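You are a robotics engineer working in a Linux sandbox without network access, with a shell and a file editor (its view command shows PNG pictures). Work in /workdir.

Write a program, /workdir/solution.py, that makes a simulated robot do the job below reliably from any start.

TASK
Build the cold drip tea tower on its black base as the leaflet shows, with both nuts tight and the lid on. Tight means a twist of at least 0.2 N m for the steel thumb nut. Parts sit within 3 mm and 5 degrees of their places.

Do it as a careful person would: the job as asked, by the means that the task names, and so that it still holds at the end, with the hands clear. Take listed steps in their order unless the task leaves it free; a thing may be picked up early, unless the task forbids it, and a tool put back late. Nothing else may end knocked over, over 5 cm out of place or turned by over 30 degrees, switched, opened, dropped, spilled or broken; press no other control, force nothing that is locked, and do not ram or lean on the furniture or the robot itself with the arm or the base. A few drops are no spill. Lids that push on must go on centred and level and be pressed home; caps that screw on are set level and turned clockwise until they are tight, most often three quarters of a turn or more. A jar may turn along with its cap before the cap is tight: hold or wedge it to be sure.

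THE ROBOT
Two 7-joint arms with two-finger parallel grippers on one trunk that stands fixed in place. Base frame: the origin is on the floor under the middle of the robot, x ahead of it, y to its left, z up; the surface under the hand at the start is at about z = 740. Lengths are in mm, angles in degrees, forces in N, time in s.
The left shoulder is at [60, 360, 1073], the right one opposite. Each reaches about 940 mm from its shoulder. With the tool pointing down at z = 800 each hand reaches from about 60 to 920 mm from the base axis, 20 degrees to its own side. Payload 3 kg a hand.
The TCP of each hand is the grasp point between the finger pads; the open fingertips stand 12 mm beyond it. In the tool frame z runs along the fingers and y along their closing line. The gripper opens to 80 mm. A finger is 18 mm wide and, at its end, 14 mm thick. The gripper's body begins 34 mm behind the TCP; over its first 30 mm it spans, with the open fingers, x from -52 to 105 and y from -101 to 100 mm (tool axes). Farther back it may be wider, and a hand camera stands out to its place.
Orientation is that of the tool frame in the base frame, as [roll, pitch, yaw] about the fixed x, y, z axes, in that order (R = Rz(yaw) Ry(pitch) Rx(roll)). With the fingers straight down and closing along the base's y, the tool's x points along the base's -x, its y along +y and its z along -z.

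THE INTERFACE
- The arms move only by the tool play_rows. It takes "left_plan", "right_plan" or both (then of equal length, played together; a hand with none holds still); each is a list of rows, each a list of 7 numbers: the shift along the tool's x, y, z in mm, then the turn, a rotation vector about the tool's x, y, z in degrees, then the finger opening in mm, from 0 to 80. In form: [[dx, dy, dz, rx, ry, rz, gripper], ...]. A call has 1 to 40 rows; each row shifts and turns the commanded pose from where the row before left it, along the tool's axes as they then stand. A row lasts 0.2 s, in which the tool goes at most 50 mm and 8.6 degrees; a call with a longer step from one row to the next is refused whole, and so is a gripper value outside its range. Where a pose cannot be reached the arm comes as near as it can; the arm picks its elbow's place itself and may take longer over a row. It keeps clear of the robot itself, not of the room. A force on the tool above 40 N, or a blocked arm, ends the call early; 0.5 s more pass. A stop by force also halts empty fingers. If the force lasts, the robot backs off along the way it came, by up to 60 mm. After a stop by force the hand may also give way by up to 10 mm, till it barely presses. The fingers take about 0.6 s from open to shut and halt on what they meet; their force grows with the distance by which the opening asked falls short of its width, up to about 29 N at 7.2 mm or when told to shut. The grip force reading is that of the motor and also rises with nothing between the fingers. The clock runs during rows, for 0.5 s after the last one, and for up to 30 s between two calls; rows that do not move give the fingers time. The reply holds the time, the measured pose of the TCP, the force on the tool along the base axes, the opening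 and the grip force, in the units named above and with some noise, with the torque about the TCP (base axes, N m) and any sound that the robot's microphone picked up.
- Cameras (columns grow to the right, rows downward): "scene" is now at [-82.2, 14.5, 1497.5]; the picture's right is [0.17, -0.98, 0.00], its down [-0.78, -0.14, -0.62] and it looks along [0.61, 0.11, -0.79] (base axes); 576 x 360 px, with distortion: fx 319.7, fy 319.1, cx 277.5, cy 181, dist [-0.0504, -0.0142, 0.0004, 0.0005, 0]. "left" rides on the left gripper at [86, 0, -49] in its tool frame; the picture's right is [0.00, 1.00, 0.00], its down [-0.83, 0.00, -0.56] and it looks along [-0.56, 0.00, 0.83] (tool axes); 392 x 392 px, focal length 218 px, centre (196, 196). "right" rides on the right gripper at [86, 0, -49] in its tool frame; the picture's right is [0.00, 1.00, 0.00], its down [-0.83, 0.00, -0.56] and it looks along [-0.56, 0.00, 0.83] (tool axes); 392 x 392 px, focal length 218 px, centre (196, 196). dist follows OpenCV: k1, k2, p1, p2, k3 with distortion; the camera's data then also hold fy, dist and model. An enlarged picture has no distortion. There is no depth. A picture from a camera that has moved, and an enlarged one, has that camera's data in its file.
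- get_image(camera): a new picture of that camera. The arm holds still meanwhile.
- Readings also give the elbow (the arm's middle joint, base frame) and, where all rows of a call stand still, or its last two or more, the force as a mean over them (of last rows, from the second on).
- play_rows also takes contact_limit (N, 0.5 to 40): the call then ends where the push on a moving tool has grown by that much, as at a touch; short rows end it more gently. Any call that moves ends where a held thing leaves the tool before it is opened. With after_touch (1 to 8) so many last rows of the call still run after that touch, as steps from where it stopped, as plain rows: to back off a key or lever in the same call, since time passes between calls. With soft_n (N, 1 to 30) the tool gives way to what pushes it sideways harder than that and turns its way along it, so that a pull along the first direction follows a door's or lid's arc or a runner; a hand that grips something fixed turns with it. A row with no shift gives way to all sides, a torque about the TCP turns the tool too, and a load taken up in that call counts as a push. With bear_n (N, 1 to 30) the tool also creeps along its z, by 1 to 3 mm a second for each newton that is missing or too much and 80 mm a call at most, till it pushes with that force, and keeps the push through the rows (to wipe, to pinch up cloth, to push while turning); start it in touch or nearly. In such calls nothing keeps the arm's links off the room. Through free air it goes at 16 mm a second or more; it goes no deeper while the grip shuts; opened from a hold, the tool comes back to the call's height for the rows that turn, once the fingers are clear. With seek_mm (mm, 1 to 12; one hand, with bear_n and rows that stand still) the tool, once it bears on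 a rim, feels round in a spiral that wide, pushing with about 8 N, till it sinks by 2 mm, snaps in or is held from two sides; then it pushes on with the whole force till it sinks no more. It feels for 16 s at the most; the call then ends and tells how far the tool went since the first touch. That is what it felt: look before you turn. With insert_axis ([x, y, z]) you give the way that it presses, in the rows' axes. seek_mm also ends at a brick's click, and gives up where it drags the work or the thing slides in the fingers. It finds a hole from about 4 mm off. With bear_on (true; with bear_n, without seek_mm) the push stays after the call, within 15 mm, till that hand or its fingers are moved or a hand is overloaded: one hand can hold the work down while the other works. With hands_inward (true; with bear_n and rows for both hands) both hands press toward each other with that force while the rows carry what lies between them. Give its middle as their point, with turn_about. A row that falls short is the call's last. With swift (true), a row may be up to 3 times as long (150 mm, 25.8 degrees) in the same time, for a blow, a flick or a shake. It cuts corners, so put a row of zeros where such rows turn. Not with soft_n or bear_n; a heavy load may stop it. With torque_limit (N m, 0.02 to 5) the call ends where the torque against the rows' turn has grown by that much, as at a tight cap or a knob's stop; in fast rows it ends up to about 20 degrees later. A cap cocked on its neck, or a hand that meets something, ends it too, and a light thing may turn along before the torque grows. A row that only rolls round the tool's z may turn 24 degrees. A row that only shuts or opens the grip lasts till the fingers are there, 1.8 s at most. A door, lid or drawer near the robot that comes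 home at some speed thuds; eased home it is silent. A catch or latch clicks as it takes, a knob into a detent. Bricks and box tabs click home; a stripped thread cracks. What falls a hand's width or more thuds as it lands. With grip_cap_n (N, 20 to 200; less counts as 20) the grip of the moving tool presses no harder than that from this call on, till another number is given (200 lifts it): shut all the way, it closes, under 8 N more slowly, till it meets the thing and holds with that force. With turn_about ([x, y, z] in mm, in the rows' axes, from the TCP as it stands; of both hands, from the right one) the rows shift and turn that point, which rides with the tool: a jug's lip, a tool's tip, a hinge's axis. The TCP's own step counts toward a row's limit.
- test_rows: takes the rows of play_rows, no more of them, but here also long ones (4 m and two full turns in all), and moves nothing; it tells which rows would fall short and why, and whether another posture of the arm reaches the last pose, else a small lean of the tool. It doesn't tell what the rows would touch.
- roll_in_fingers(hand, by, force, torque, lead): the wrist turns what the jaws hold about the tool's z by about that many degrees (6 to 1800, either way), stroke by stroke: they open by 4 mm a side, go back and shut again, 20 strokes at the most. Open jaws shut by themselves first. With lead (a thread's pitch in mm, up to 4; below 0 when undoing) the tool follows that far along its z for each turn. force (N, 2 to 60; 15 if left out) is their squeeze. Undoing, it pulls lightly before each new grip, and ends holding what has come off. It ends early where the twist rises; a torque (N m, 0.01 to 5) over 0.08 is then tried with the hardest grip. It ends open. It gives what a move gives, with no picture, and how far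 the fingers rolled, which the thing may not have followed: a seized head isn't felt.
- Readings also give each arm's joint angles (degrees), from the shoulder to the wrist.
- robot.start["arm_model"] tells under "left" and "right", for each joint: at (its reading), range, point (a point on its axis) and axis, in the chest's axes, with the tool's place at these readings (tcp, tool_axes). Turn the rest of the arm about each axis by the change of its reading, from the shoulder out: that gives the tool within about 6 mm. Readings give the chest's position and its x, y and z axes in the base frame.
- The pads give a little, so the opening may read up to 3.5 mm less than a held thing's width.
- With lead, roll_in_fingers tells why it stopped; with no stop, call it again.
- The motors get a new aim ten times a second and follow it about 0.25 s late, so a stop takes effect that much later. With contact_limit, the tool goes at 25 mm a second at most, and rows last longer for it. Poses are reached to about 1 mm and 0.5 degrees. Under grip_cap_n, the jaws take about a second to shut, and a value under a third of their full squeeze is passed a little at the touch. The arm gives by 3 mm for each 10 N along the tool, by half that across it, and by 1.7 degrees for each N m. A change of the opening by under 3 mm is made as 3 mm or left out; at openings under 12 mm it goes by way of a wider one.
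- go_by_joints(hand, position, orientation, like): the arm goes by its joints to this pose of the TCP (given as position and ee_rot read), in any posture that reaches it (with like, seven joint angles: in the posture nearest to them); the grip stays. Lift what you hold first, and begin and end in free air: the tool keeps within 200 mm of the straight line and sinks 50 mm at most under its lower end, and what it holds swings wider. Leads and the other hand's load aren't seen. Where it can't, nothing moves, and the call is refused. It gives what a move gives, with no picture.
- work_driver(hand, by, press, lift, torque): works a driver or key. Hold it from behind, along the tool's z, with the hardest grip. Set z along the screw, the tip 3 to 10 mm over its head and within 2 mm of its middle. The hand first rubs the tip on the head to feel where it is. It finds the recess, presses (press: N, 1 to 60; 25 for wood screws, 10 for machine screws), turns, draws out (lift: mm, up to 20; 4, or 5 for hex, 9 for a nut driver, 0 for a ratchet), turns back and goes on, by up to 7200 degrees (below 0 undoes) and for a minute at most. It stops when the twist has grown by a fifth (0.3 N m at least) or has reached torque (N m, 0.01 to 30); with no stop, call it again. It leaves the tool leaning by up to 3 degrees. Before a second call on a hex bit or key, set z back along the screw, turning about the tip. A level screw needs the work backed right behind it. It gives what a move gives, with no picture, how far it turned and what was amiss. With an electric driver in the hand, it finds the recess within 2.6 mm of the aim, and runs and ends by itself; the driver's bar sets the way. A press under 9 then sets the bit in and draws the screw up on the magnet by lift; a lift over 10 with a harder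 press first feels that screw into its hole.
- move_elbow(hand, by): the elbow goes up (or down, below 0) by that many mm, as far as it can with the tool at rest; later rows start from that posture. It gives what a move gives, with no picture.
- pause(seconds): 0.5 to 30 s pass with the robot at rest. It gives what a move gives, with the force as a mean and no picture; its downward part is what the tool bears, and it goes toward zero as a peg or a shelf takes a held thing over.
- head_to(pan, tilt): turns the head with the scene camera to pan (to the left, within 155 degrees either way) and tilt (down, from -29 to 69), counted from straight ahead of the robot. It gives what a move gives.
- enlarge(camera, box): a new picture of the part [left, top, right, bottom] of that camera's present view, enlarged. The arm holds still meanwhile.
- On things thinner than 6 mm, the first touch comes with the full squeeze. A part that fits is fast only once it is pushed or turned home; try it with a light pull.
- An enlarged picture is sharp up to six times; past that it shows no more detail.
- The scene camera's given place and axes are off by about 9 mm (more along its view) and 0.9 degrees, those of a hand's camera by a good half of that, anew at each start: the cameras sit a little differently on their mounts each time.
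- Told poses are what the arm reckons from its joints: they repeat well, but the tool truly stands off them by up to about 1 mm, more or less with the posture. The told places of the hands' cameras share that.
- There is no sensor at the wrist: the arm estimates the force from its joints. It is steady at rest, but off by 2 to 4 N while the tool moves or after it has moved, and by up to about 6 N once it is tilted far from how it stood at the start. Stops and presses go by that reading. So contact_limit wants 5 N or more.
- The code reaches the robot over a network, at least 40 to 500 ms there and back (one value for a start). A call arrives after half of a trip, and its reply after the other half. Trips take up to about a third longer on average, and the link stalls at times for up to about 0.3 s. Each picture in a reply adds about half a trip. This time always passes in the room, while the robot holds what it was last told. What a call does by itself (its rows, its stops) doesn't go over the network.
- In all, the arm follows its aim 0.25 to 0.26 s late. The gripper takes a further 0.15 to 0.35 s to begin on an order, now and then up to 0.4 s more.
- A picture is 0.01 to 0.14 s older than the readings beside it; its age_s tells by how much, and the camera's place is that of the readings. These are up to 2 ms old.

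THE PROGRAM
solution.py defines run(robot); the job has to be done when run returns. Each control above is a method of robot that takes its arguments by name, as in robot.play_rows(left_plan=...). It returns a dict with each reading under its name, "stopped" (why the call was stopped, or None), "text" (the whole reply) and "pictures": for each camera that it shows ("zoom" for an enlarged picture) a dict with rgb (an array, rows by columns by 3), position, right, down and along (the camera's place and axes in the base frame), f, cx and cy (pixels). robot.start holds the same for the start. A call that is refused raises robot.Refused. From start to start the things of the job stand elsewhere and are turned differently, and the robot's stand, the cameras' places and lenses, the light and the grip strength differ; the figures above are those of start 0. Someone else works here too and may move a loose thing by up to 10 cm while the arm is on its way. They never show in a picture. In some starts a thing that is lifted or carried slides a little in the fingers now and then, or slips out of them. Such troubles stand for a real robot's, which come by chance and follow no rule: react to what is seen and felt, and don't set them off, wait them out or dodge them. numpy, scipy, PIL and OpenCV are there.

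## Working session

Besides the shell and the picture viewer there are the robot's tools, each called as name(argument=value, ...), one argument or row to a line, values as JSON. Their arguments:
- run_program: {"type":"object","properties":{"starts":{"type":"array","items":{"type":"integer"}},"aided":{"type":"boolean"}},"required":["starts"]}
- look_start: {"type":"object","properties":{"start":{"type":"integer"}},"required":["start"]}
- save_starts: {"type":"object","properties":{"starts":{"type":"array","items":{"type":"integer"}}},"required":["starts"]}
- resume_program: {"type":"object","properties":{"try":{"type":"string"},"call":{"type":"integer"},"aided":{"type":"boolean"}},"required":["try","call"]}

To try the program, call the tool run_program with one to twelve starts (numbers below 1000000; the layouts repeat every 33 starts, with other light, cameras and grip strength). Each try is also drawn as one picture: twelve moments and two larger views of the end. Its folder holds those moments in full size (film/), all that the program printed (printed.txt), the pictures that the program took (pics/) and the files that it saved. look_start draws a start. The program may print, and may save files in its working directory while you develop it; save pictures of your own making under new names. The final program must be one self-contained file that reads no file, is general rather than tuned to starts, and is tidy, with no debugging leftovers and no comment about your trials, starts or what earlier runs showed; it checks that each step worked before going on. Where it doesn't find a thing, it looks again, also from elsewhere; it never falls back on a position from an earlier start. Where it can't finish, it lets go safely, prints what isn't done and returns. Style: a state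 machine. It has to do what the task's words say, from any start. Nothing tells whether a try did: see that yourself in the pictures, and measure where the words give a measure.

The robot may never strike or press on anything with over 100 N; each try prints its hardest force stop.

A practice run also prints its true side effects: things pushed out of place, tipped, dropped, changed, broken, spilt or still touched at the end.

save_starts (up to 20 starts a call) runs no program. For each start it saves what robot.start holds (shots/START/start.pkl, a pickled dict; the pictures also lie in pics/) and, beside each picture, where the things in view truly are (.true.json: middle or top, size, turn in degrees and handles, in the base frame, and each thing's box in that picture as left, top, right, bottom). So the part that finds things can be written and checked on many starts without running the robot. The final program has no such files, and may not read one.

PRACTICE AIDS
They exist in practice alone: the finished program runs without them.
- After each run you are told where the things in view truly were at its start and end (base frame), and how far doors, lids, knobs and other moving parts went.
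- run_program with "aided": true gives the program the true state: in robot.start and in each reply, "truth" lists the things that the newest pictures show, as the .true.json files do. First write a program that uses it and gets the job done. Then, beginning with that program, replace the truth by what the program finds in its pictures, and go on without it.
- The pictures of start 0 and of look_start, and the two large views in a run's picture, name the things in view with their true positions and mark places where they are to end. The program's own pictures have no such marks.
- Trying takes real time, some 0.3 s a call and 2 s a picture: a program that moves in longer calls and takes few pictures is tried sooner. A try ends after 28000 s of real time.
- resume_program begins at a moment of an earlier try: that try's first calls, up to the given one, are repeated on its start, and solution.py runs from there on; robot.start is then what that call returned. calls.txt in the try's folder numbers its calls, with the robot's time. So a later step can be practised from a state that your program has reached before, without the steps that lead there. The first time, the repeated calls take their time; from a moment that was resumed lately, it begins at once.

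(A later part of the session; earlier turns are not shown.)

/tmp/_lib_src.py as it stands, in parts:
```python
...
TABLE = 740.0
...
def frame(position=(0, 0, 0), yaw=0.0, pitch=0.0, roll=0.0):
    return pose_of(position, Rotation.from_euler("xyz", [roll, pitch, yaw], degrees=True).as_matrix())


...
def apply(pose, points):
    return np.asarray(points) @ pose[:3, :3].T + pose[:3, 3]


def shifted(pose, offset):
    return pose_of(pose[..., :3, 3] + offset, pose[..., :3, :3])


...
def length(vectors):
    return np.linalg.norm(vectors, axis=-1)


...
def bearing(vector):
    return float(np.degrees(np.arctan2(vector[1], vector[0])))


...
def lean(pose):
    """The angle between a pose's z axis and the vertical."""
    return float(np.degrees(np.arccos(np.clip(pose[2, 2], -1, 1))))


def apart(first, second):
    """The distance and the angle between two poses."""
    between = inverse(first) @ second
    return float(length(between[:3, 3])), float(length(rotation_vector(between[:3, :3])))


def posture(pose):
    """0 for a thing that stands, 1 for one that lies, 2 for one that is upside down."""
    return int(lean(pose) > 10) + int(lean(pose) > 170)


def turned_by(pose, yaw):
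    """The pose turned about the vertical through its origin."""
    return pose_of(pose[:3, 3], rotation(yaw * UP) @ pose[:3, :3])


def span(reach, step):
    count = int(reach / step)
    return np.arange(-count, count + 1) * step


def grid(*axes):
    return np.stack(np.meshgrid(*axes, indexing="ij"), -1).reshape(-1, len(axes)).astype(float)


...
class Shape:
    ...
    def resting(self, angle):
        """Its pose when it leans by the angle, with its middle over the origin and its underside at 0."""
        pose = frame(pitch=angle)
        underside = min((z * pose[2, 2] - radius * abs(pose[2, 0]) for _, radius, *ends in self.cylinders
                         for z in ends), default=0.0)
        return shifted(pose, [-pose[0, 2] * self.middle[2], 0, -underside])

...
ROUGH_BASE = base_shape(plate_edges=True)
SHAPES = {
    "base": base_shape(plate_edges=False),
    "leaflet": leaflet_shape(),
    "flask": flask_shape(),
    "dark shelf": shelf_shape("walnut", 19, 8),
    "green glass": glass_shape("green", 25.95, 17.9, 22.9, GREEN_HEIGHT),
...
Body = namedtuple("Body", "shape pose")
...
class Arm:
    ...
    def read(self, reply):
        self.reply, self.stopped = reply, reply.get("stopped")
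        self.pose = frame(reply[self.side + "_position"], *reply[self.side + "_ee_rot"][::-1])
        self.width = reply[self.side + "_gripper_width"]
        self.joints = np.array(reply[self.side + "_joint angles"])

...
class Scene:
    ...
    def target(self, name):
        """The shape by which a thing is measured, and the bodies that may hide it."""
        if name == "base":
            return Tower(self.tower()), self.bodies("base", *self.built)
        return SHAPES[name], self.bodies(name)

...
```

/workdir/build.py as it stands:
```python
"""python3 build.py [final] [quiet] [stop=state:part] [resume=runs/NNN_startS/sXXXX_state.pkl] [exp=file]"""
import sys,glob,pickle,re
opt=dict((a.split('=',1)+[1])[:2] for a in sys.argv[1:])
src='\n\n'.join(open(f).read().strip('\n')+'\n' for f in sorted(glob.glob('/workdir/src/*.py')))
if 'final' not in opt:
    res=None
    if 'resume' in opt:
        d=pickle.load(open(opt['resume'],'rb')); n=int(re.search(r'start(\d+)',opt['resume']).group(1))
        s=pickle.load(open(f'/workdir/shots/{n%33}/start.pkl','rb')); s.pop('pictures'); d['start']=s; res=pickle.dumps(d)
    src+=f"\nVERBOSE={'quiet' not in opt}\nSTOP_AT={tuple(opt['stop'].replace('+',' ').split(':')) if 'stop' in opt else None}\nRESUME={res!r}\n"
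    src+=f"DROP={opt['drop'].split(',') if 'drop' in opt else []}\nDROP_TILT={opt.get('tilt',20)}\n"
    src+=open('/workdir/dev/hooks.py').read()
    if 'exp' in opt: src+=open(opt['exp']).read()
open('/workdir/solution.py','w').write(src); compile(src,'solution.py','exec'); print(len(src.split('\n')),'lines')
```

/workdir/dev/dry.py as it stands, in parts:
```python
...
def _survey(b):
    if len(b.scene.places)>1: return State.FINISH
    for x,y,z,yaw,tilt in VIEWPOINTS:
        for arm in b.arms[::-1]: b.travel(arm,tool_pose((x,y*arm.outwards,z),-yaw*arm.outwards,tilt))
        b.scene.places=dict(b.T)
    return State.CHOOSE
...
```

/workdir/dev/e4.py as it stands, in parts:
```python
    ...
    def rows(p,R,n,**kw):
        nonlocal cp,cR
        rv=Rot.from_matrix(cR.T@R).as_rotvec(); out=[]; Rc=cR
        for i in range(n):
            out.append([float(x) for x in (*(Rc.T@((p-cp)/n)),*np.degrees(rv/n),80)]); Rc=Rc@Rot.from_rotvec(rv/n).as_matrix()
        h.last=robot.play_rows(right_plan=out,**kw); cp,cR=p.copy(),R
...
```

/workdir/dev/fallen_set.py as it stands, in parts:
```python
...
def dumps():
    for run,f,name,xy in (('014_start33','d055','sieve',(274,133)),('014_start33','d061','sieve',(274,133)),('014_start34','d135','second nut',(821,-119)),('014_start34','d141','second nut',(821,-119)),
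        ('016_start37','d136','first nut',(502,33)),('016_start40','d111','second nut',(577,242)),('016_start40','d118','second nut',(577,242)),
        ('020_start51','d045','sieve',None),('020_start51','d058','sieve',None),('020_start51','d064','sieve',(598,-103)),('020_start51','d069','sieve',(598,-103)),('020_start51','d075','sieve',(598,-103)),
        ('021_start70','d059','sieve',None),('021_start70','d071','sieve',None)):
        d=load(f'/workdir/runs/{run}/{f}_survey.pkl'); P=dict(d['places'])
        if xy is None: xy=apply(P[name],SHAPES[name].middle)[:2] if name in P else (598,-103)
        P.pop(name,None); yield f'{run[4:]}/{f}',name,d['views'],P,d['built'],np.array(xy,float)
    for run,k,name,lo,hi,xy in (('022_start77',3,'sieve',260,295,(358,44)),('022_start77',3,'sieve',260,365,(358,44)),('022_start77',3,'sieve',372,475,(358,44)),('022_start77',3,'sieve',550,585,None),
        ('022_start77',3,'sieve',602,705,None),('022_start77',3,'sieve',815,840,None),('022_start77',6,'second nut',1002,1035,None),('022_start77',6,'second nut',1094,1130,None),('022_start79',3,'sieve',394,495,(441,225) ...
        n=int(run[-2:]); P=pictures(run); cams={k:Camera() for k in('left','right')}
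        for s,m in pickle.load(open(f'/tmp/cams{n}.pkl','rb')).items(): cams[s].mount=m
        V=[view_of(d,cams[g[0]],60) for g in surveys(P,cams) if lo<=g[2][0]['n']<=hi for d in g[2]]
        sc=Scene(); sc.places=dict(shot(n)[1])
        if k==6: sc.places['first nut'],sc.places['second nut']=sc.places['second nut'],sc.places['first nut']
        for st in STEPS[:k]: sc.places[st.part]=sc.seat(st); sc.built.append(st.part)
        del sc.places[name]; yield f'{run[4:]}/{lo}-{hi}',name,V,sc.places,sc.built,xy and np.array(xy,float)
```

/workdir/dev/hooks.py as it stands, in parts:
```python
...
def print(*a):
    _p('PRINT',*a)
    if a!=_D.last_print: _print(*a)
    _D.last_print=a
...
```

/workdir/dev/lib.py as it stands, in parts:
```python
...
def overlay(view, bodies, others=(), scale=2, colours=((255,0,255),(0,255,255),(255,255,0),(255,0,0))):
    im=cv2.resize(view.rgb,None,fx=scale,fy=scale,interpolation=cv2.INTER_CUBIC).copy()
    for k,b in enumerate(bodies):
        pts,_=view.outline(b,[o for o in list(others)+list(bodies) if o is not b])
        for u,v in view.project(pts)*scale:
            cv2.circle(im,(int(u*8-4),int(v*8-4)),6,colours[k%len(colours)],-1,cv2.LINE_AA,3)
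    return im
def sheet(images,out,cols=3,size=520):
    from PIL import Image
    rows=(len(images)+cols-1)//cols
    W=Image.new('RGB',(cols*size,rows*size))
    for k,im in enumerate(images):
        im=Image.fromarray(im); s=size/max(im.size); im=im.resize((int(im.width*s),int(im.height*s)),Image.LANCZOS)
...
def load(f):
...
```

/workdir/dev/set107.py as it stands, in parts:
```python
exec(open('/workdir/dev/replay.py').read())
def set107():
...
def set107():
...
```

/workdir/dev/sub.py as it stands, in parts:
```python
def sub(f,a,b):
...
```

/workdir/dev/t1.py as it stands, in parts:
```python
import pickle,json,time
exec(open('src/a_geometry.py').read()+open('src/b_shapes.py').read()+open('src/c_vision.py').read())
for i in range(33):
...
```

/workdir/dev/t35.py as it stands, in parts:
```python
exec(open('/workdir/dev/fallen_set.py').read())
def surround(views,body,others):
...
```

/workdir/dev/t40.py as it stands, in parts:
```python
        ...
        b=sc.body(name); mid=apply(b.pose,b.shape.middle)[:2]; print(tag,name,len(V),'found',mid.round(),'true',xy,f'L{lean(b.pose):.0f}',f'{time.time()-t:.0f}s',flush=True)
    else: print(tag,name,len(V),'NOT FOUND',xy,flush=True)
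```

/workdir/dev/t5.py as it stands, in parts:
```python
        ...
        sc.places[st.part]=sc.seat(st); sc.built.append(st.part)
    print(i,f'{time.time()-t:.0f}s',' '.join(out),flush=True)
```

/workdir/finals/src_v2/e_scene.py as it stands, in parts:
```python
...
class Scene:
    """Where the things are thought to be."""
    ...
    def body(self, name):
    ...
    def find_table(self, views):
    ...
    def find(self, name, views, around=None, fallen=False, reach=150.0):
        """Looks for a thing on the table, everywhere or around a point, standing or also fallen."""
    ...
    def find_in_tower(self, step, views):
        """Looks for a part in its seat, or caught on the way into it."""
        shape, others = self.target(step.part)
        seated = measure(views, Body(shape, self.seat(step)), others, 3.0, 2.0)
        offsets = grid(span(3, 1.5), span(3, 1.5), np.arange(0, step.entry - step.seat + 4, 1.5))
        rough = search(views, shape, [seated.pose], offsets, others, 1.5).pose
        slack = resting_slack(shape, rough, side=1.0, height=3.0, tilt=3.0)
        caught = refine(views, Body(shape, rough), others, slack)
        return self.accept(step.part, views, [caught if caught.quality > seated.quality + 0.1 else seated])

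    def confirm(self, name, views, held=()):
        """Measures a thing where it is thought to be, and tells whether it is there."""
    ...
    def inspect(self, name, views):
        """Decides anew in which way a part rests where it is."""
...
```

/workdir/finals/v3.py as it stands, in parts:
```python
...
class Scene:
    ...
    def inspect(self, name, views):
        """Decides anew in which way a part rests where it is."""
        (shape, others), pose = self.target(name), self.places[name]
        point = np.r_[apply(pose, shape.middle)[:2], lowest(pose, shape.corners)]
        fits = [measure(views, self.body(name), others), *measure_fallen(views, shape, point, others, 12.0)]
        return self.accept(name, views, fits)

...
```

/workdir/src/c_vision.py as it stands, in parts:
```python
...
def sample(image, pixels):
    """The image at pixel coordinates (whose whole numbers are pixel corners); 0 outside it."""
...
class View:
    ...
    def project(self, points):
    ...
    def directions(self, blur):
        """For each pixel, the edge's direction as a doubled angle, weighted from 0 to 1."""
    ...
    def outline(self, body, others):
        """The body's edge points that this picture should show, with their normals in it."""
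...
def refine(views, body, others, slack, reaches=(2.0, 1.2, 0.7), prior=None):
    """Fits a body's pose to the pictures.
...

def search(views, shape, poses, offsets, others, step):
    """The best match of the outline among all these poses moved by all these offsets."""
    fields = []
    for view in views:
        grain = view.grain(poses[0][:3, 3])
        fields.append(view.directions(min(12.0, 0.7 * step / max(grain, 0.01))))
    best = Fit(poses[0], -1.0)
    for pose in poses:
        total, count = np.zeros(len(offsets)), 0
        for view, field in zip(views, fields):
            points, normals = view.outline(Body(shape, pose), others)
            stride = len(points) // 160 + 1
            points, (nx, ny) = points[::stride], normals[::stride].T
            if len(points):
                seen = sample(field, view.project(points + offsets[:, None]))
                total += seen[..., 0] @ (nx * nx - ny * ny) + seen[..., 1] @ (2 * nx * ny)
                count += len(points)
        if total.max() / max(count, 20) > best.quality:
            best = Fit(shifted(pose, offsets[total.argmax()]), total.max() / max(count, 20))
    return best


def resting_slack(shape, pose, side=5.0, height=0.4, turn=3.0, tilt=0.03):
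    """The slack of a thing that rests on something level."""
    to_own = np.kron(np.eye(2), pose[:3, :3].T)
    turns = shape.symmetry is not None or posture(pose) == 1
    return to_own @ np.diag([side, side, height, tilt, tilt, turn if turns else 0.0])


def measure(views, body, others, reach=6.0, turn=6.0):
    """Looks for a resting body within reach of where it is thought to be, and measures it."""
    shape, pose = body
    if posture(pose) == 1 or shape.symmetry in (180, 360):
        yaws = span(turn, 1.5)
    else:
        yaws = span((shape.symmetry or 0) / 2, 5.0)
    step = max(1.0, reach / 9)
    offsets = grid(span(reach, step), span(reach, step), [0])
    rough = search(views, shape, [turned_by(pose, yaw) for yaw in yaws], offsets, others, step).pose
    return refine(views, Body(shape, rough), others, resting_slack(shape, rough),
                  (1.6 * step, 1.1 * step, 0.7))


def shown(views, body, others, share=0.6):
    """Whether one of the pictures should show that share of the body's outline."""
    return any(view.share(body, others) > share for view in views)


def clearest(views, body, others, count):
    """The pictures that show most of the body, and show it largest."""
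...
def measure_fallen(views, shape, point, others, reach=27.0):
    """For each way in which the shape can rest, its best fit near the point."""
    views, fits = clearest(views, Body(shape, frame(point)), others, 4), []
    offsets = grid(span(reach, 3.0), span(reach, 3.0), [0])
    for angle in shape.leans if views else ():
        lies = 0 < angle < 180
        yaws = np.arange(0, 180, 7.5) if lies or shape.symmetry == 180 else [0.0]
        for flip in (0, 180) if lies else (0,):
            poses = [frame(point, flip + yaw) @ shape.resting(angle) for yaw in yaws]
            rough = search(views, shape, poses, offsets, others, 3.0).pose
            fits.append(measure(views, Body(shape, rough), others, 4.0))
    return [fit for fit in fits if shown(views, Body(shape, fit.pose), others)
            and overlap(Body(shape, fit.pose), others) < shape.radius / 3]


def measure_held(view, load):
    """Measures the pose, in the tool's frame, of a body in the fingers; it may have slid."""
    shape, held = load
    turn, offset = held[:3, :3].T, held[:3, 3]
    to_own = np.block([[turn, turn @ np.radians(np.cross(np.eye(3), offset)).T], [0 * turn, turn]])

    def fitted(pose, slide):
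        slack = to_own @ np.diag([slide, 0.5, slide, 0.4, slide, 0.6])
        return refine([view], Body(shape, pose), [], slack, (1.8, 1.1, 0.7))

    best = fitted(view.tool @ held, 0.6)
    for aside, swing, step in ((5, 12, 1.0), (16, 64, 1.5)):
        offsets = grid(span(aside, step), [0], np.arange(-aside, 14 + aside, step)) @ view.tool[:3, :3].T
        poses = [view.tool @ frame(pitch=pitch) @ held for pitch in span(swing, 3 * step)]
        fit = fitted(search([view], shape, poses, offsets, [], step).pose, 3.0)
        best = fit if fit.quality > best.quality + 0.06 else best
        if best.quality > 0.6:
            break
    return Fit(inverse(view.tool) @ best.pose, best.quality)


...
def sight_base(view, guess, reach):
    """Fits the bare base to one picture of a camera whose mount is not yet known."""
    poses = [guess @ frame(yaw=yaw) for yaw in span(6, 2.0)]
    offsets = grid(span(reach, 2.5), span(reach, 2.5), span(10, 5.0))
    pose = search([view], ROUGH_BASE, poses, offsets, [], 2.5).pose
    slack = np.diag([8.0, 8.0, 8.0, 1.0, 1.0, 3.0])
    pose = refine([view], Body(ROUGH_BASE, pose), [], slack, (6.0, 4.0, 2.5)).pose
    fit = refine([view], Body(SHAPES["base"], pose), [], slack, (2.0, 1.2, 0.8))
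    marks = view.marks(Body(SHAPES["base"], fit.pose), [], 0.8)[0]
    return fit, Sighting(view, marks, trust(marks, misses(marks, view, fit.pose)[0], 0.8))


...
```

```bash
cd /workdir; export OMP_NUM_THREADS=1; cp -r src finals/src_v3; cat > dev/t53.py <<'E'
"survey set (dumps only) and close-up set"
exec(open('/workdir/dev/fallen_set.py').read().split("    for run,k,name,lo,hi")[0])
for i,(tag,name,V,P,built,xy) in enumerate(dumps()):
    sc=Scene(); sc.places,sc.built=P,built; sc.find_table(V); t=time.time()
    ok=sc.find(name,V,fallen=True)
    if ok:
        b=sc.body(name); mid=apply(b.pose,b.shape.middle)[:2]; print(tag,name,len(V),'found',mid.round(),'true',xy.round(),f'L{lean(b.pose):.0f} b{bearing(b.pose[:3,2]):.0f}',f'{time.time()-t:.0f}s',flush=True)
    else: print(tag,name,len(V),'NOT FOUND',xy,flush=True)
E
(python3 dev/t53.py > /tmp/old53.txt 2>&1 &); sleep 5; cat > /tmp/p2.py <<'E'
exec(open('/workdir/dev/sub.py').read())
f='src/c_vision.py'
s=open('/workdir/'+f).read()
a=s.index('def search(views'); b=s.index('def resting_slack')
sub(f,s[a:b],'''def matches(views, shape, poses, offsets, others, step):
    """The poses, moved by the offsets, at which the outline matches: the best first, and no two alike."""
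    fields = []
    for view in views:
        grain = view.grain(poses[0][:3, 3])
        fields.append(view.directions(min(12.0, 0.7 * step / max(grain, 0.01))))
    scores = np.zeros((len(poses), len(offsets)))
    for pose, total in zip(poses, scores):
        count = 0
        for view, field in zip(views, fields):
            points, normals = view.outline(Body(shape, pose), others)
            stride = len(points) // 160 + 1
            points, (nx, ny) = points[::stride], normals[::stride].T
            if len(points):
                seen = sample(field, view.project(points + offsets[:, None]))
                total += seen[..., 0] @ (nx * nx - ny * ny) + seen[..., 1] @ (2 * nx * ny)
                count += len(points)
        total /= max(count, 20)
    while scores.max() > -np.inf:
        turn, shift = np.unravel_index(scores.argmax(), scores.shape)
        yield shifted(poses[turn], offsets[shift])
        alike = [apart(pose, poses[turn])[1] < 20 for pose in poses]
        scores[np.ix_(alike, length(offsets - offsets[shift]) < 3.1 * step)] = -np.inf


''')
s=open('/workdir/'+f).read()
a=s.index('def measure(views'); b=s.index('def shown(')
sub(f,s[a:b],'''def best_resting(views, shape, poses, others, reach, step):
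    """The best fit of a resting shape within reach of any of the poses.

    The shadows and highlights of one that lies look much like its outline, so several are compared.
    """
    offsets = grid(span(reach, step), span(reach, step), [0])
    roughs = matches(views, shape, poses, offsets, others, step)
    fits = [refine(views, Body(shape, rough), others, resting_slack(shape, rough),
                   (1.6 * step, 1.1 * step, 0.7))
            for rough in itertools.islice(roughs, 8 if posture(poses[0]) == 1 else 1)]
    return max(fits, key=lambda fit: fit.quality)


def measure(views, body, others, reach=6.0, turn=6.0):
    """Looks for a resting body within reach of where it is thought to be, and measures it."""
    shape, pose = body
    if posture(pose) == 1 or shape.symmetry in (180, 360):
        yaws = span(turn, 1.5)
    else:
        yaws = span((shape.symmetry or 0) / 2, 5.0)
    poses = [turned_by(pose, yaw) for yaw in yaws]
    return best_resting(views, shape, poses, others, reach, max(1.0, reach / 9))


''')
sub(f,'''    offsets = grid(span(reach, 3.0), span(reach, 3.0), [0])
    for angle in shape.leans''','''    step = min(3.0, max(shape.radius / 15, reach / 18))
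    for angle in shape.leans''')
sub(f,'''            rough = search(views, shape, poses, offsets, others, 3.0).pose
            fits.append(measure(views, Body(shape, rough), others, 4.0))
''','''            rough = best_resting(views, shape, poses, others, reach, step).pose
            fits.append(measure(views, Body(shape, rough), others, 4.0))
''')
sub(f,"fitted(search([view], shape, poses, offsets, [], step).pose, 3.0)","fitted(next(matches([view], shape, poses, offsets, [], step)), 3.0)")
sub(f,"pose = search([view], ROUGH_BASE, poses, offsets, [], 2.5).pose","pose = next(matches([view], ROUGH_BASE, poses, offsets, [], 2.5))")
sub('src/e_scene.py',"rough = search(views, shape, [seated.pose], offsets, others, 1.5).pose","rough = next(matches(views, shape, [seated.pose], offsets, others, 1.5))")
for g in ('src/c_vision.py','src/e_scene.py'):
    s=open('/workdir/'+g).read().replace('next(matches(','next(search(').replace('= matches(views','= search(views').replace('def matches(','def search('); open('/workdir/'+g,'w').write(s)
E
python3 /tmp/p2.py; grep -n "search(" src/*.py dev/hooks.py; cat > dev/t54.py <<'E'
exec(open('/workdir/dev/set107.py').read())
sh=SHAPES['second nut']; S=set107()
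for off in ((3.3,-2.4),(-1,1.7),(-6,-5)):
    t=time.time(); res=[]
    for n,v,T in S:
        sc=Scene(); sc.places['second nut']=frame(np.r_[apply(T,sh.middle)[:2]+off,TABLE]); ok=sc.inspect('second nut',[v]); p=sc.places['second nut']
        res.append('-' if not ok else 'n' if p[:3,2]@T[:3,2]<0.97 else 'Y' if length((p-T)[:3,3])<2.5 else 'o')
    print(''.join(res),f'{(time.time()-t)/len(S):.1f}s',flush=True)
out=[]
for n,v,T in S:
    sc=Scene(); sc.places['second nut']=shifted(T,(1,-1,0)); ok=sc.confirm('second nut',[v]); out.append(round(apart(sc.places['second nut'],T)[0],1) if ok else None)
print(out)
E
python3 dev/t54.py; python3 dev/t53.py > /tmp/new53.txt 2>&1; paste -d'\n' /tmp/old53.txt /tmp/new53.txt
```

```text
src/c_vision.py:249:def search(views, shape, poses, offsets, others, step):
src/c_vision.py:287:    roughs = search(views, shape, poses, offsets, others, step)
src/c_vision.py:345:        fit = fitted(next(search([view], shape, poses, offsets, [], step)), 3.0)
src/c_vision.py:382:    pose = next(search([view], ROUGH_BASE, poses, offsets, [], 2.5))
src/e_scene.py:159:        rough = next(search(views, shape, [seated.pose], offsets, others, 1.5))
YYYYYYYYYYoYYYYYYY 1.4s
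YYYYYYnYYYYYYnYYYY 1.3s
oYYYYYoYYYYYYYYYYY 1.4s
[8.5, 0.5, 1.2, 1.2, 0.2, 0.8, 6.3, 1.5, 0.4, 0.7, 0.6, 0.6, 5.5, 1.2, 0.3, 1.1, 0.4, 1.4]
start33/d055 sieve 8 found [229. 165.] true [274. 133.] L106 b145 12s
start33/d055 sieve 8 found [229. 165.] true [274. 133.] L106 b145 21s
start33/d061 sieve 8 found [229. 165.] true [274. 133.] L106 b145 6s
start33/d061 sieve 8 found [229. 165.] true [274. 133.] L106 b146 10s
start34/d135 second nut 8 found [ 818. -125.] true [ 821. -119.] L47 b76 13s
start34/d135 second nut 8 found [ 818. -125.] true [ 821. -119.] L47 b79 26s
start34/d141 second nut 8 found [ 818. -125.] true [ 821. -119.] L47 b76 12s
start34/d141 second nut 8 found [ 818. -125.] true [ 821. -119.] L47 b75 27s
start37/d136 first nut 8 found [502.  33.] true [502.  33.] L180 b-149 19s
start37/d136 first nut 8 found [502.  33.] true [502.  33.] L180 b-162 49s
start40/d111 second nut 8 found [562. 237.] true [577. 242.] L90 b-165 9s
start40/d111 second nut 8 found [565. 225.] true [577. 242.] L47 b-125 19s
start40/d118 second nut 8 found [565. 232.] true [577. 242.] L47 b-96 20s
start40/d118 second nut 8 found [566. 233.] true [577. 242.] L47 b-161 60s
start51/d045 sieve 16 found [790. 129.] true [791. 128.] L106 b-57 11s
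start51/d045 sieve 16 found [790. 129.] true [791. 128.] L106 b-57 24s
start51/d058 sieve 16 found [ 598. -103.] true [ 598. -103.] L106 b-131 10s
start51/d058 sieve 16 found [ 598. -103.] true [ 598. -103.] L106 b-131 19s
start51/d064 sieve 24 found [ 598. -103.] true [ 598. -103.] L106 b-131 13s
start51/d064 sieve 24 found [ 598. -103.] true [ 598. -103.] L106 b-131 26s
start51/d069 sieve 32 found [ 597. -103.] true [ 598. -103.] L106 b-131 17s
start51/d069 sieve 32 found [ 598. -103.] true [ 598. -103.] L106 b-131 32s
start51/d075 sieve 40 found [ 598. -103.] true [ 598. -103.] L106 b-131 17s
start51/d075 sieve 40 found [ 598. -103.] true [ 598. -103.] L106 b-131 33s
start70/d059 sieve 16 found [ 663. -110.] true [ 664. -111.] L106 b-84 21s
start70/d059 sieve 16 found [ 663. -110.] true [ 664. -111.] L106 b-84 38s
start70/d071 sieve 16 found [641.  17.] true [642.  18.] L106 b32 14s
start70/d071 sieve 16 found [641.  17.] true [642.  18.] L106 b32 26s
```

```bash
cd /workdir; export OMP_NUM_THREADS=1; cat > dev/t55.py <<'E'
exec(open('/workdir/dev/lib.py').read())
ims=[]
for f in ('d111','d118'):
    d=load(f'/workdir/runs/016_start40/{f}_survey.pkl'); V=d['views']; P=dict(d['places']); P.pop('second nut',None); sc=Scene(); sc.places,sc.built=P,d['built']; sh,others=sc.target('second nut')
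    fits=measure_fallen(V,sh,np.r_[570,235,TABLE],others); best=max(fits,key=lambda f:f.quality); b=Body(sh,best.pose)
    print([(round(lean(f.pose)),apply(f.pose,sh.middle)[:2].round().tolist(),round(float(f.quality),2)) for f in fits])
    for v in clearest(V,b,others,3):
        c=v.project(apply(b.pose,sh.middle)).astype(int); r=int(55/v.grain(b.pose[:3,3])); sl=np.s_[max(0,c[1]-r):c[1]+r,max(0,c[0]-r):c[0]+r]; sl4=np.s_[max(0,c[1]-r)*4:(c[1]+r)*4,max(0,c[0]-r)*4:(c[0]+r)*4]
        ims+=[v.rgb[sl],overlay(v,[b],others,4)[sl4]]
sheet(ims,'/workdir/v/a.png',6,300)
E
python3 dev/t55.py; sed -n 249,305p src/c_vision.py
```

```text
[(0, [560.0, 236.0], 0.25), (47, [567.0, 230.0], 0.33), (47, [566.0, 225.0], 0.34), (90, [547.0, 232.0], 0.28), (90, [546.0, 234.0], 0.36), (180, [562.0, 240.0], 0.31)]
[(0, [562.0, 240.0], 0.3), (47, [567.0, 228.0], 0.29), (47, [566.0, 231.0], 0.31), (90, [546.0, 233.0], 0.34), (90, [545.0, 238.0], 0.35), (180, [562.0, 241.0], 0.28)]
def search(views, shape, poses, offsets, others, step):
    """The poses, moved by the offsets, at which the outline matches: the best first, and no two alike."""
    fields = []
    for view in views:
        grain = view.grain(poses[0][:3, 3])
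        fields.append(view.directions(min(12.0, 0.7 * step / max(grain, 0.01))))
    scores = np.zeros((len(poses), len(offsets)))
    for pose, total in zip(poses, scores):
        count = 0
        for view, field in zip(views, fields):
            points, normals = view.outline(Body(shape, pose), others)
            stride = len(points) // 160 + 1
            points, (nx, ny) = points[::stride], normals[::stride].T
            if len(points):
                seen = sample(field, view.project(points + offsets[:, None]))
                total += seen[..., 0] @ (nx * nx - ny * ny) + seen[..., 1] @ (2 * nx * ny)
                count += len(points)
        total /= max(count, 20)
    while scores.max() > -np.inf:
        turn, shift = np.unravel_index(scores.argmax(), scores.shape)
        yield shifted(poses[turn], offsets[shift])
        alike = [apart(pose, poses[turn])[1] < 20 for pose in poses]
        scores[np.ix_(alike, length(offsets - offsets[shift]) < 3.1 * step)] = -np.inf


def resting_slack(shape, pose, side=5.0, height=0.4, turn=3.0, tilt=0.03):
    """The slack of a thing that rests on something level."""
    to_own = np.kron(np.eye(2), pose[:3, :3].T)
    turns = shape.symmetry is not None or posture(pose) == 1
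    return to_own @ np.diag([side, side, height, tilt, tilt, turn if turns else 0.0])


def best_resting(views, shape, poses, others, reach, step):
    """The best fit of a resting shape within reach of any of the poses.

    The shadows and highlights of one that lies look much like its outline, so several are compared.
    """
    offsets = grid(span(reach, step), span(reach, step), [0])
    roughs = search(views, shape, poses, offsets, others, step)
    fits = [refine(views, Body(shape, rough), others, resting_slack(shape, rough),
                   (1.6 * step, 1.1 * step, 0.7))
            for rough in itertools.islice(roughs, 8 if posture(poses[0]) == 1 else 1)]
    return max(fits, key=lambda fit: fit.quality)


def measure(views, body, others, reach=6.0, turn=6.0):
    """Looks for a resting body within reach of where it is thought to be, and measures it."""
    shape, pose = body
    if posture(pose) == 1 or shape.symmetry in (180, 360):
        yaws = span(turn, 1.5)
    else:
        yaws = span((shape.symmetry or 0) / 2, 5.0)
    poses = [turned_by(pose, yaw) for yaw in yaws]
    return best_resting(views, shape, poses, others, reach, max(1.0, reach / 9))


def shown(views, body, others, share=0.6):
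```

View /workdir/v/a.png

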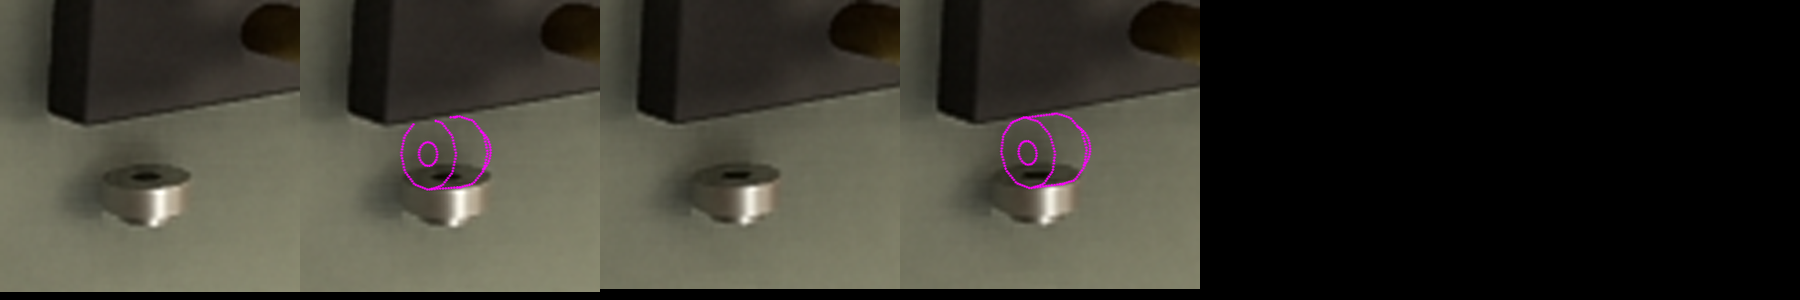

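```bash
cd /workdir; export OMP_NUM_THREADS=1; cat > dev/t56.py <<'E'
exec(open('/workdir/dev/lib.py').read())
ims=[]
d=load(f'/workdir/runs/016_start40/d111_survey.pkl'); V=d['views']; P=dict(d['places']); P.pop('second nut',None); sc=Scene(); sc.places,sc.built=P,d['built']; sh,others=sc.target('second nut')
V=clearest(V,Body(sh,frame((570,235,TABLE))),others,4); v=V[0]; print(len(V),v.grain(np.array([570,235,TABLE])))
F=[]
for ang in (47,90):
  for yaw in range(0,360,15):
    for o in grid(span(6,3.),span(6,3.)):
        p=frame((572+o[0],240+o[1],TABLE),yaw)@sh.resting(ang); F.append(refine(V,Body(sh,p),others,resting_slack(sh,p),(2.4,1.6,.7)))
F.sort(key=lambda f:-f.quality)
for f in F[:8]: print(round(lean(f.pose)),round(bearing(f.pose[:3,2])),apply(f.pose,sh.middle).round(),round(f.quality,2))
b=Body(sh,F[0].pose); c=v.project(apply(b.pose,sh.middle)).astype(int); r=int(35/v.grain(b.pose[:3,3])); sl=np.s_[c[1]-r:c[1]+r,c[0]-r:c[0]+r]; sl4=np.s_[(c[1]-r)*8:(c[1]+r)*8,(c[0]-r)*8:(c[0]+r)*8]
ims+=[v.rgb[sl],overlay(v,[b],others,8)[sl4]]
for bl in (0.7,1.4):
    D=v.directions(bl); hsv=np.dstack([(np.degrees(np.arctan2(D[...,1],D[...,0]))%360)/2,255+0*D[...,0],255*length(D)]).astype(np.uint8); ims.append(cv2.cvtColor(hsv,cv2.COLOR_HSV2RGB)[sl])
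sheet(ims,'/workdir/v/a.png',4,400)
E
python3 dev/t56.py
```

```text
4 1.3694631321095023
90 -79 [564. 236. 752.] 0.39
90 -85 [564. 236. 752.] 0.35
47 -105 [571. 243. 751.] 0.34
90 -87 [564. 237. 752.] 0.32
47 -105 [564. 243. 751.] 0.32
47 -92 [564. 232. 751.] 0.32
90 -90 [564. 244. 753.] 0.31
90 -89 [564. 244. 753.] 0.31
```

View /workdir/v/a.png

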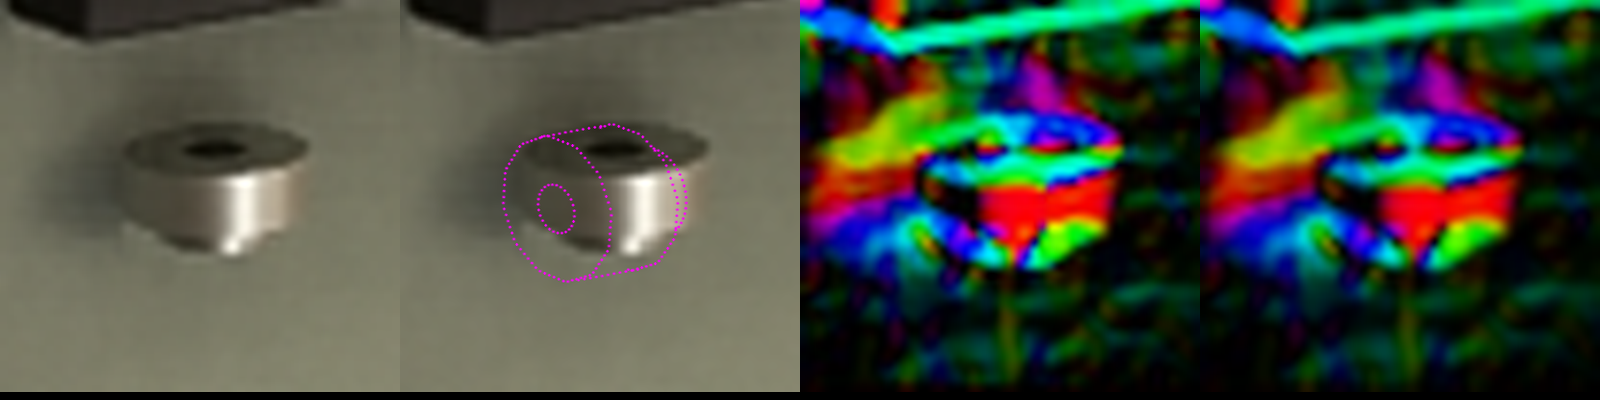

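```bash
cd /workdir; export OMP_NUM_THREADS=1; cat > dev/t57.py <<'E'
exec(open('/workdir/dev/set107.py').read())
base_src=_src
for reach,K,W in eval(sys.argv[1]):
    s=base_src.replace('point, others, 12.0)]',f'point, others, {reach})]').replace('islice(roughs, 8 if',f'islice(roughs, {K} if')
    if W: s=s.replace("total += seen[..., 0] @ (nx * nx - ny * ny) + seen[..., 1] @ (2 * nx * ny)","nn=normals[::stride]; w=0.55*(nn@np.linalg.inv(nn.T@nn/len(nn)+0.05*np.eye(2))*nn).sum(1); total += seen[..., 0] @ (w*(nx * nx - ny * ny)) + seen[..., 1] @ (w*2 * nx * ny)")
    exec(s); sh=SHAPES['second nut']; S=set107(); rows=[]; t=time.time()
    for off in ((3.3,-2.4),(-1,1.7),(-6,-5),(0.5,0.5),(13.2,8.6)):
        res=[]
        for n,v,T in S:
            sc=Scene(); sc.places['second nut']=frame(np.r_[apply(T,sh.middle)[:2]+off,TABLE]); ok=sc.inspect('second nut',[v]); p=sc.places['second nut']
            res.append('-' if not ok else 'n' if p[:3,2]@T[:3,2]<0.97 else 'Y' if length((p-T)[:3,3])<2.5 else 'o')
        rows.append(''.join(res))
    a=''.join(rows); print(reach,K,W,*rows,'Y',a.count('Y'),'n',a.count('n'),f'{(time.time()-t)/len(a):.1f}s',flush=True)
E
(python3 dev/t57.py "[(18.,8,0),(18.,16,0)]" > /tmp/a1.txt &); python3 dev/t57.py "[(18.,8,1),(18.,16,1)]"; sleep 10; cat /tmp/a1.txt
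```

```text
18.0 8 1 ooYYYYYYYYYYYYYYYY oYYYYYYYYYYYYYYYYY oYYYYYYYYYYYYYYYoY ooYYYYYYYYYYYYYYYY oYYYYYYYYYonYYYYYY Y 80 n 1 2.3s
18.0 16 1 ooYYYYYYYYYYoYYYYY oYYYYYYYYYYYYYYYnY oYYYYYYYYYYYoYYYnY oYYYYYYYYYYYYYYYYY oYYYYYYYYYYnYYYYYY Y 79 n 3 2.4s
18.0 8 0 YYYYYYYYYYoYYYYYYY YYYYYYoYYYYYYnYYYY oYYYYYoYYYYYYYYYYY YYYYYYYYYYYYYYYYYY YoYYYYYYYYnnnYYYYY Y 81 n 4 2.2s
18.0 16 0 oYYYYYYYYYYYYYYYYY YYYYYYYYYYYYYYYYYY oYYYYYYYYYYYYYYYYY YYYYYYYYYYYYYYYYYY YYYYYYYnYYnnYYYYYY Y 85 n 3 2.4s
```

```bash
cd /workdir; export OMP_NUM_THREADS=1; cat > /tmp/p3.py <<'E'
exec(open('/workdir/dev/sub.py').read())
f='src/c_vision.py'
sub(f,'''    roughs = search(views, shape, poses, offsets, others, step)
    fits = [refine(views, Body(shape, rough), others, resting_slack(shape, rough),
                   (1.6 * step, 1.1 * step, 0.7))
            for rough in itertools.islice(roughs, 8 if posture(poses[0]) == 1 else 1)]
''','''    count = max(16 // len(views), 2) if posture(poses[0]) == 1 else 1
    fits = [refine(views, Body(shape, rough), others, resting_slack(shape, rough),
                   (1.6 * step, 1.1 * step, 0.7))
            for rough in itertools.islice(search(views, shape, poses, offsets, others, step), count)]
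''')
sub('src/e_scene.py','point, others, 12.0)]','point, others, 18.0)]')
E
python3 /tmp/p3.py; (python3 dev/t54.py > /tmp/a1.txt &) ; python3 dev/t53.py; cat /tmp/a1.txt; grep -n "DROP" -A12 dev/hooks.py | sed -n 1,60p
```

```text
start33/d055 sieve 8 found [229. 165.] true [274. 133.] L106 b145 24s
start33/d061 sieve 8 found [229. 165.] true [274. 133.] L106 b146 12s
start34/d135 second nut 8 found [ 818. -125.] true [ 821. -119.] L47 b79 33s
start34/d141 second nut 8 found [ 818. -125.] true [ 821. -119.] L47 b75 34s
start37/d136 first nut 8 found [502.  33.] true [502.  33.] L180 b-162 50s
start40/d111 second nut 8 found [565. 225.] true [577. 242.] L47 b-125 19s
start40/d118 second nut 8 found [566. 233.] true [577. 242.] L47 b-161 48s
start51/d045 sieve 16 found [790. 129.] true [791. 128.] L106 b-57 15s
start51/d058 sieve 16 found [ 598. -103.] true [ 598. -103.] L106 b-131 12s
start51/d064 sieve 24 found [ 598. -103.] true [ 598. -103.] L106 b-131 17s
start51/d069 sieve 32 found [ 598. -103.] true [ 598. -103.] L106 b-131 21s
start51/d075 sieve 40 found [ 598. -103.] true [ 598. -103.] L106 b-131 23s
start70/d059 sieve 16 found [ 663. -110.] true [ 664. -111.] L106 b-84 27s
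start70/d071 sieve 16 found [641.  17.] true [642.  18.] L106 b32 18s
oYYYYYYYYYYYYYYYYY 2.6s
YYYYYYYYYYYYYYYYYY 2.5s
oYYYYYYYYYYYYYYYYY 2.4s
[8.5, 0.5, 1.2, 1.2, 0.2, 0.8, 6.3, 1.5, 0.4, 0.7, 0.6, 0.6, 5.5, 1.2, 0.3, 1.1, 0.4, 1.4]
121:if DROP and DROP[0].startswith('rand'): DROP=list(_rng.choice(['flask','dark','green','sieve','pale','first','second','blue','lid'],int(DROP[0][4:]),replace=False,p=np.array([3,1,3,3,1,2,2,3,3])/21))
122-def _drop(b):
123-    "practice: lets the part slip, as the robot's own troubles do"
124-    arm=b.arm; key=b.step.part.split()[0]
125:    if key in DROP and arm.load:
126:        DROP.remove(key); tilt=_rng.uniform(-DROP_TILT,DROP_TILT)
127-        arm.glide(shifted(arm.aim@frame(pitch=tilt),_rng.uniform(0,60)*UP),30)
128:        print('INJECTED DROP',key,f'tilt {tilt:.0f}')
129-        w=arm.opening; row=lambda o:[0,0,0,0,0,0,o]
130-        b.robot.play_rows(**{arm.side+'_plan':[row(min(80,w+30))]*3}); b.robot.play_rows(**{arm.side+'_plan':[row(w)]*3})
131-def _a_lift(r,b):
132-    if r in(State.CARRY,State.SET_DOWN): _drop(b)
133-_wrap(Builder,'lift',_a_lift)
134-def _state(name):
135-    f=getattr(Builder,name)
136-    def g(b):
137-        _D.state=name; _p('STATE',name,b.steps[0].part if b.steps else '',f'cpu {_time.process_time():.0f} pics {_D.pics}')
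138-        if name in('carry','insert','tighten','choose','release','recover','survey','grasp','set_down','check'): _save(b,name)
139-        if (name,b.steps[0].part if b.steps else '')==STOP_AT: raise SystemExit
140-        return f(b)
```

```bash
cd /workdir; python3 build.py drop=first,second,sieve tilt=35
```

```text
2445 lines
```

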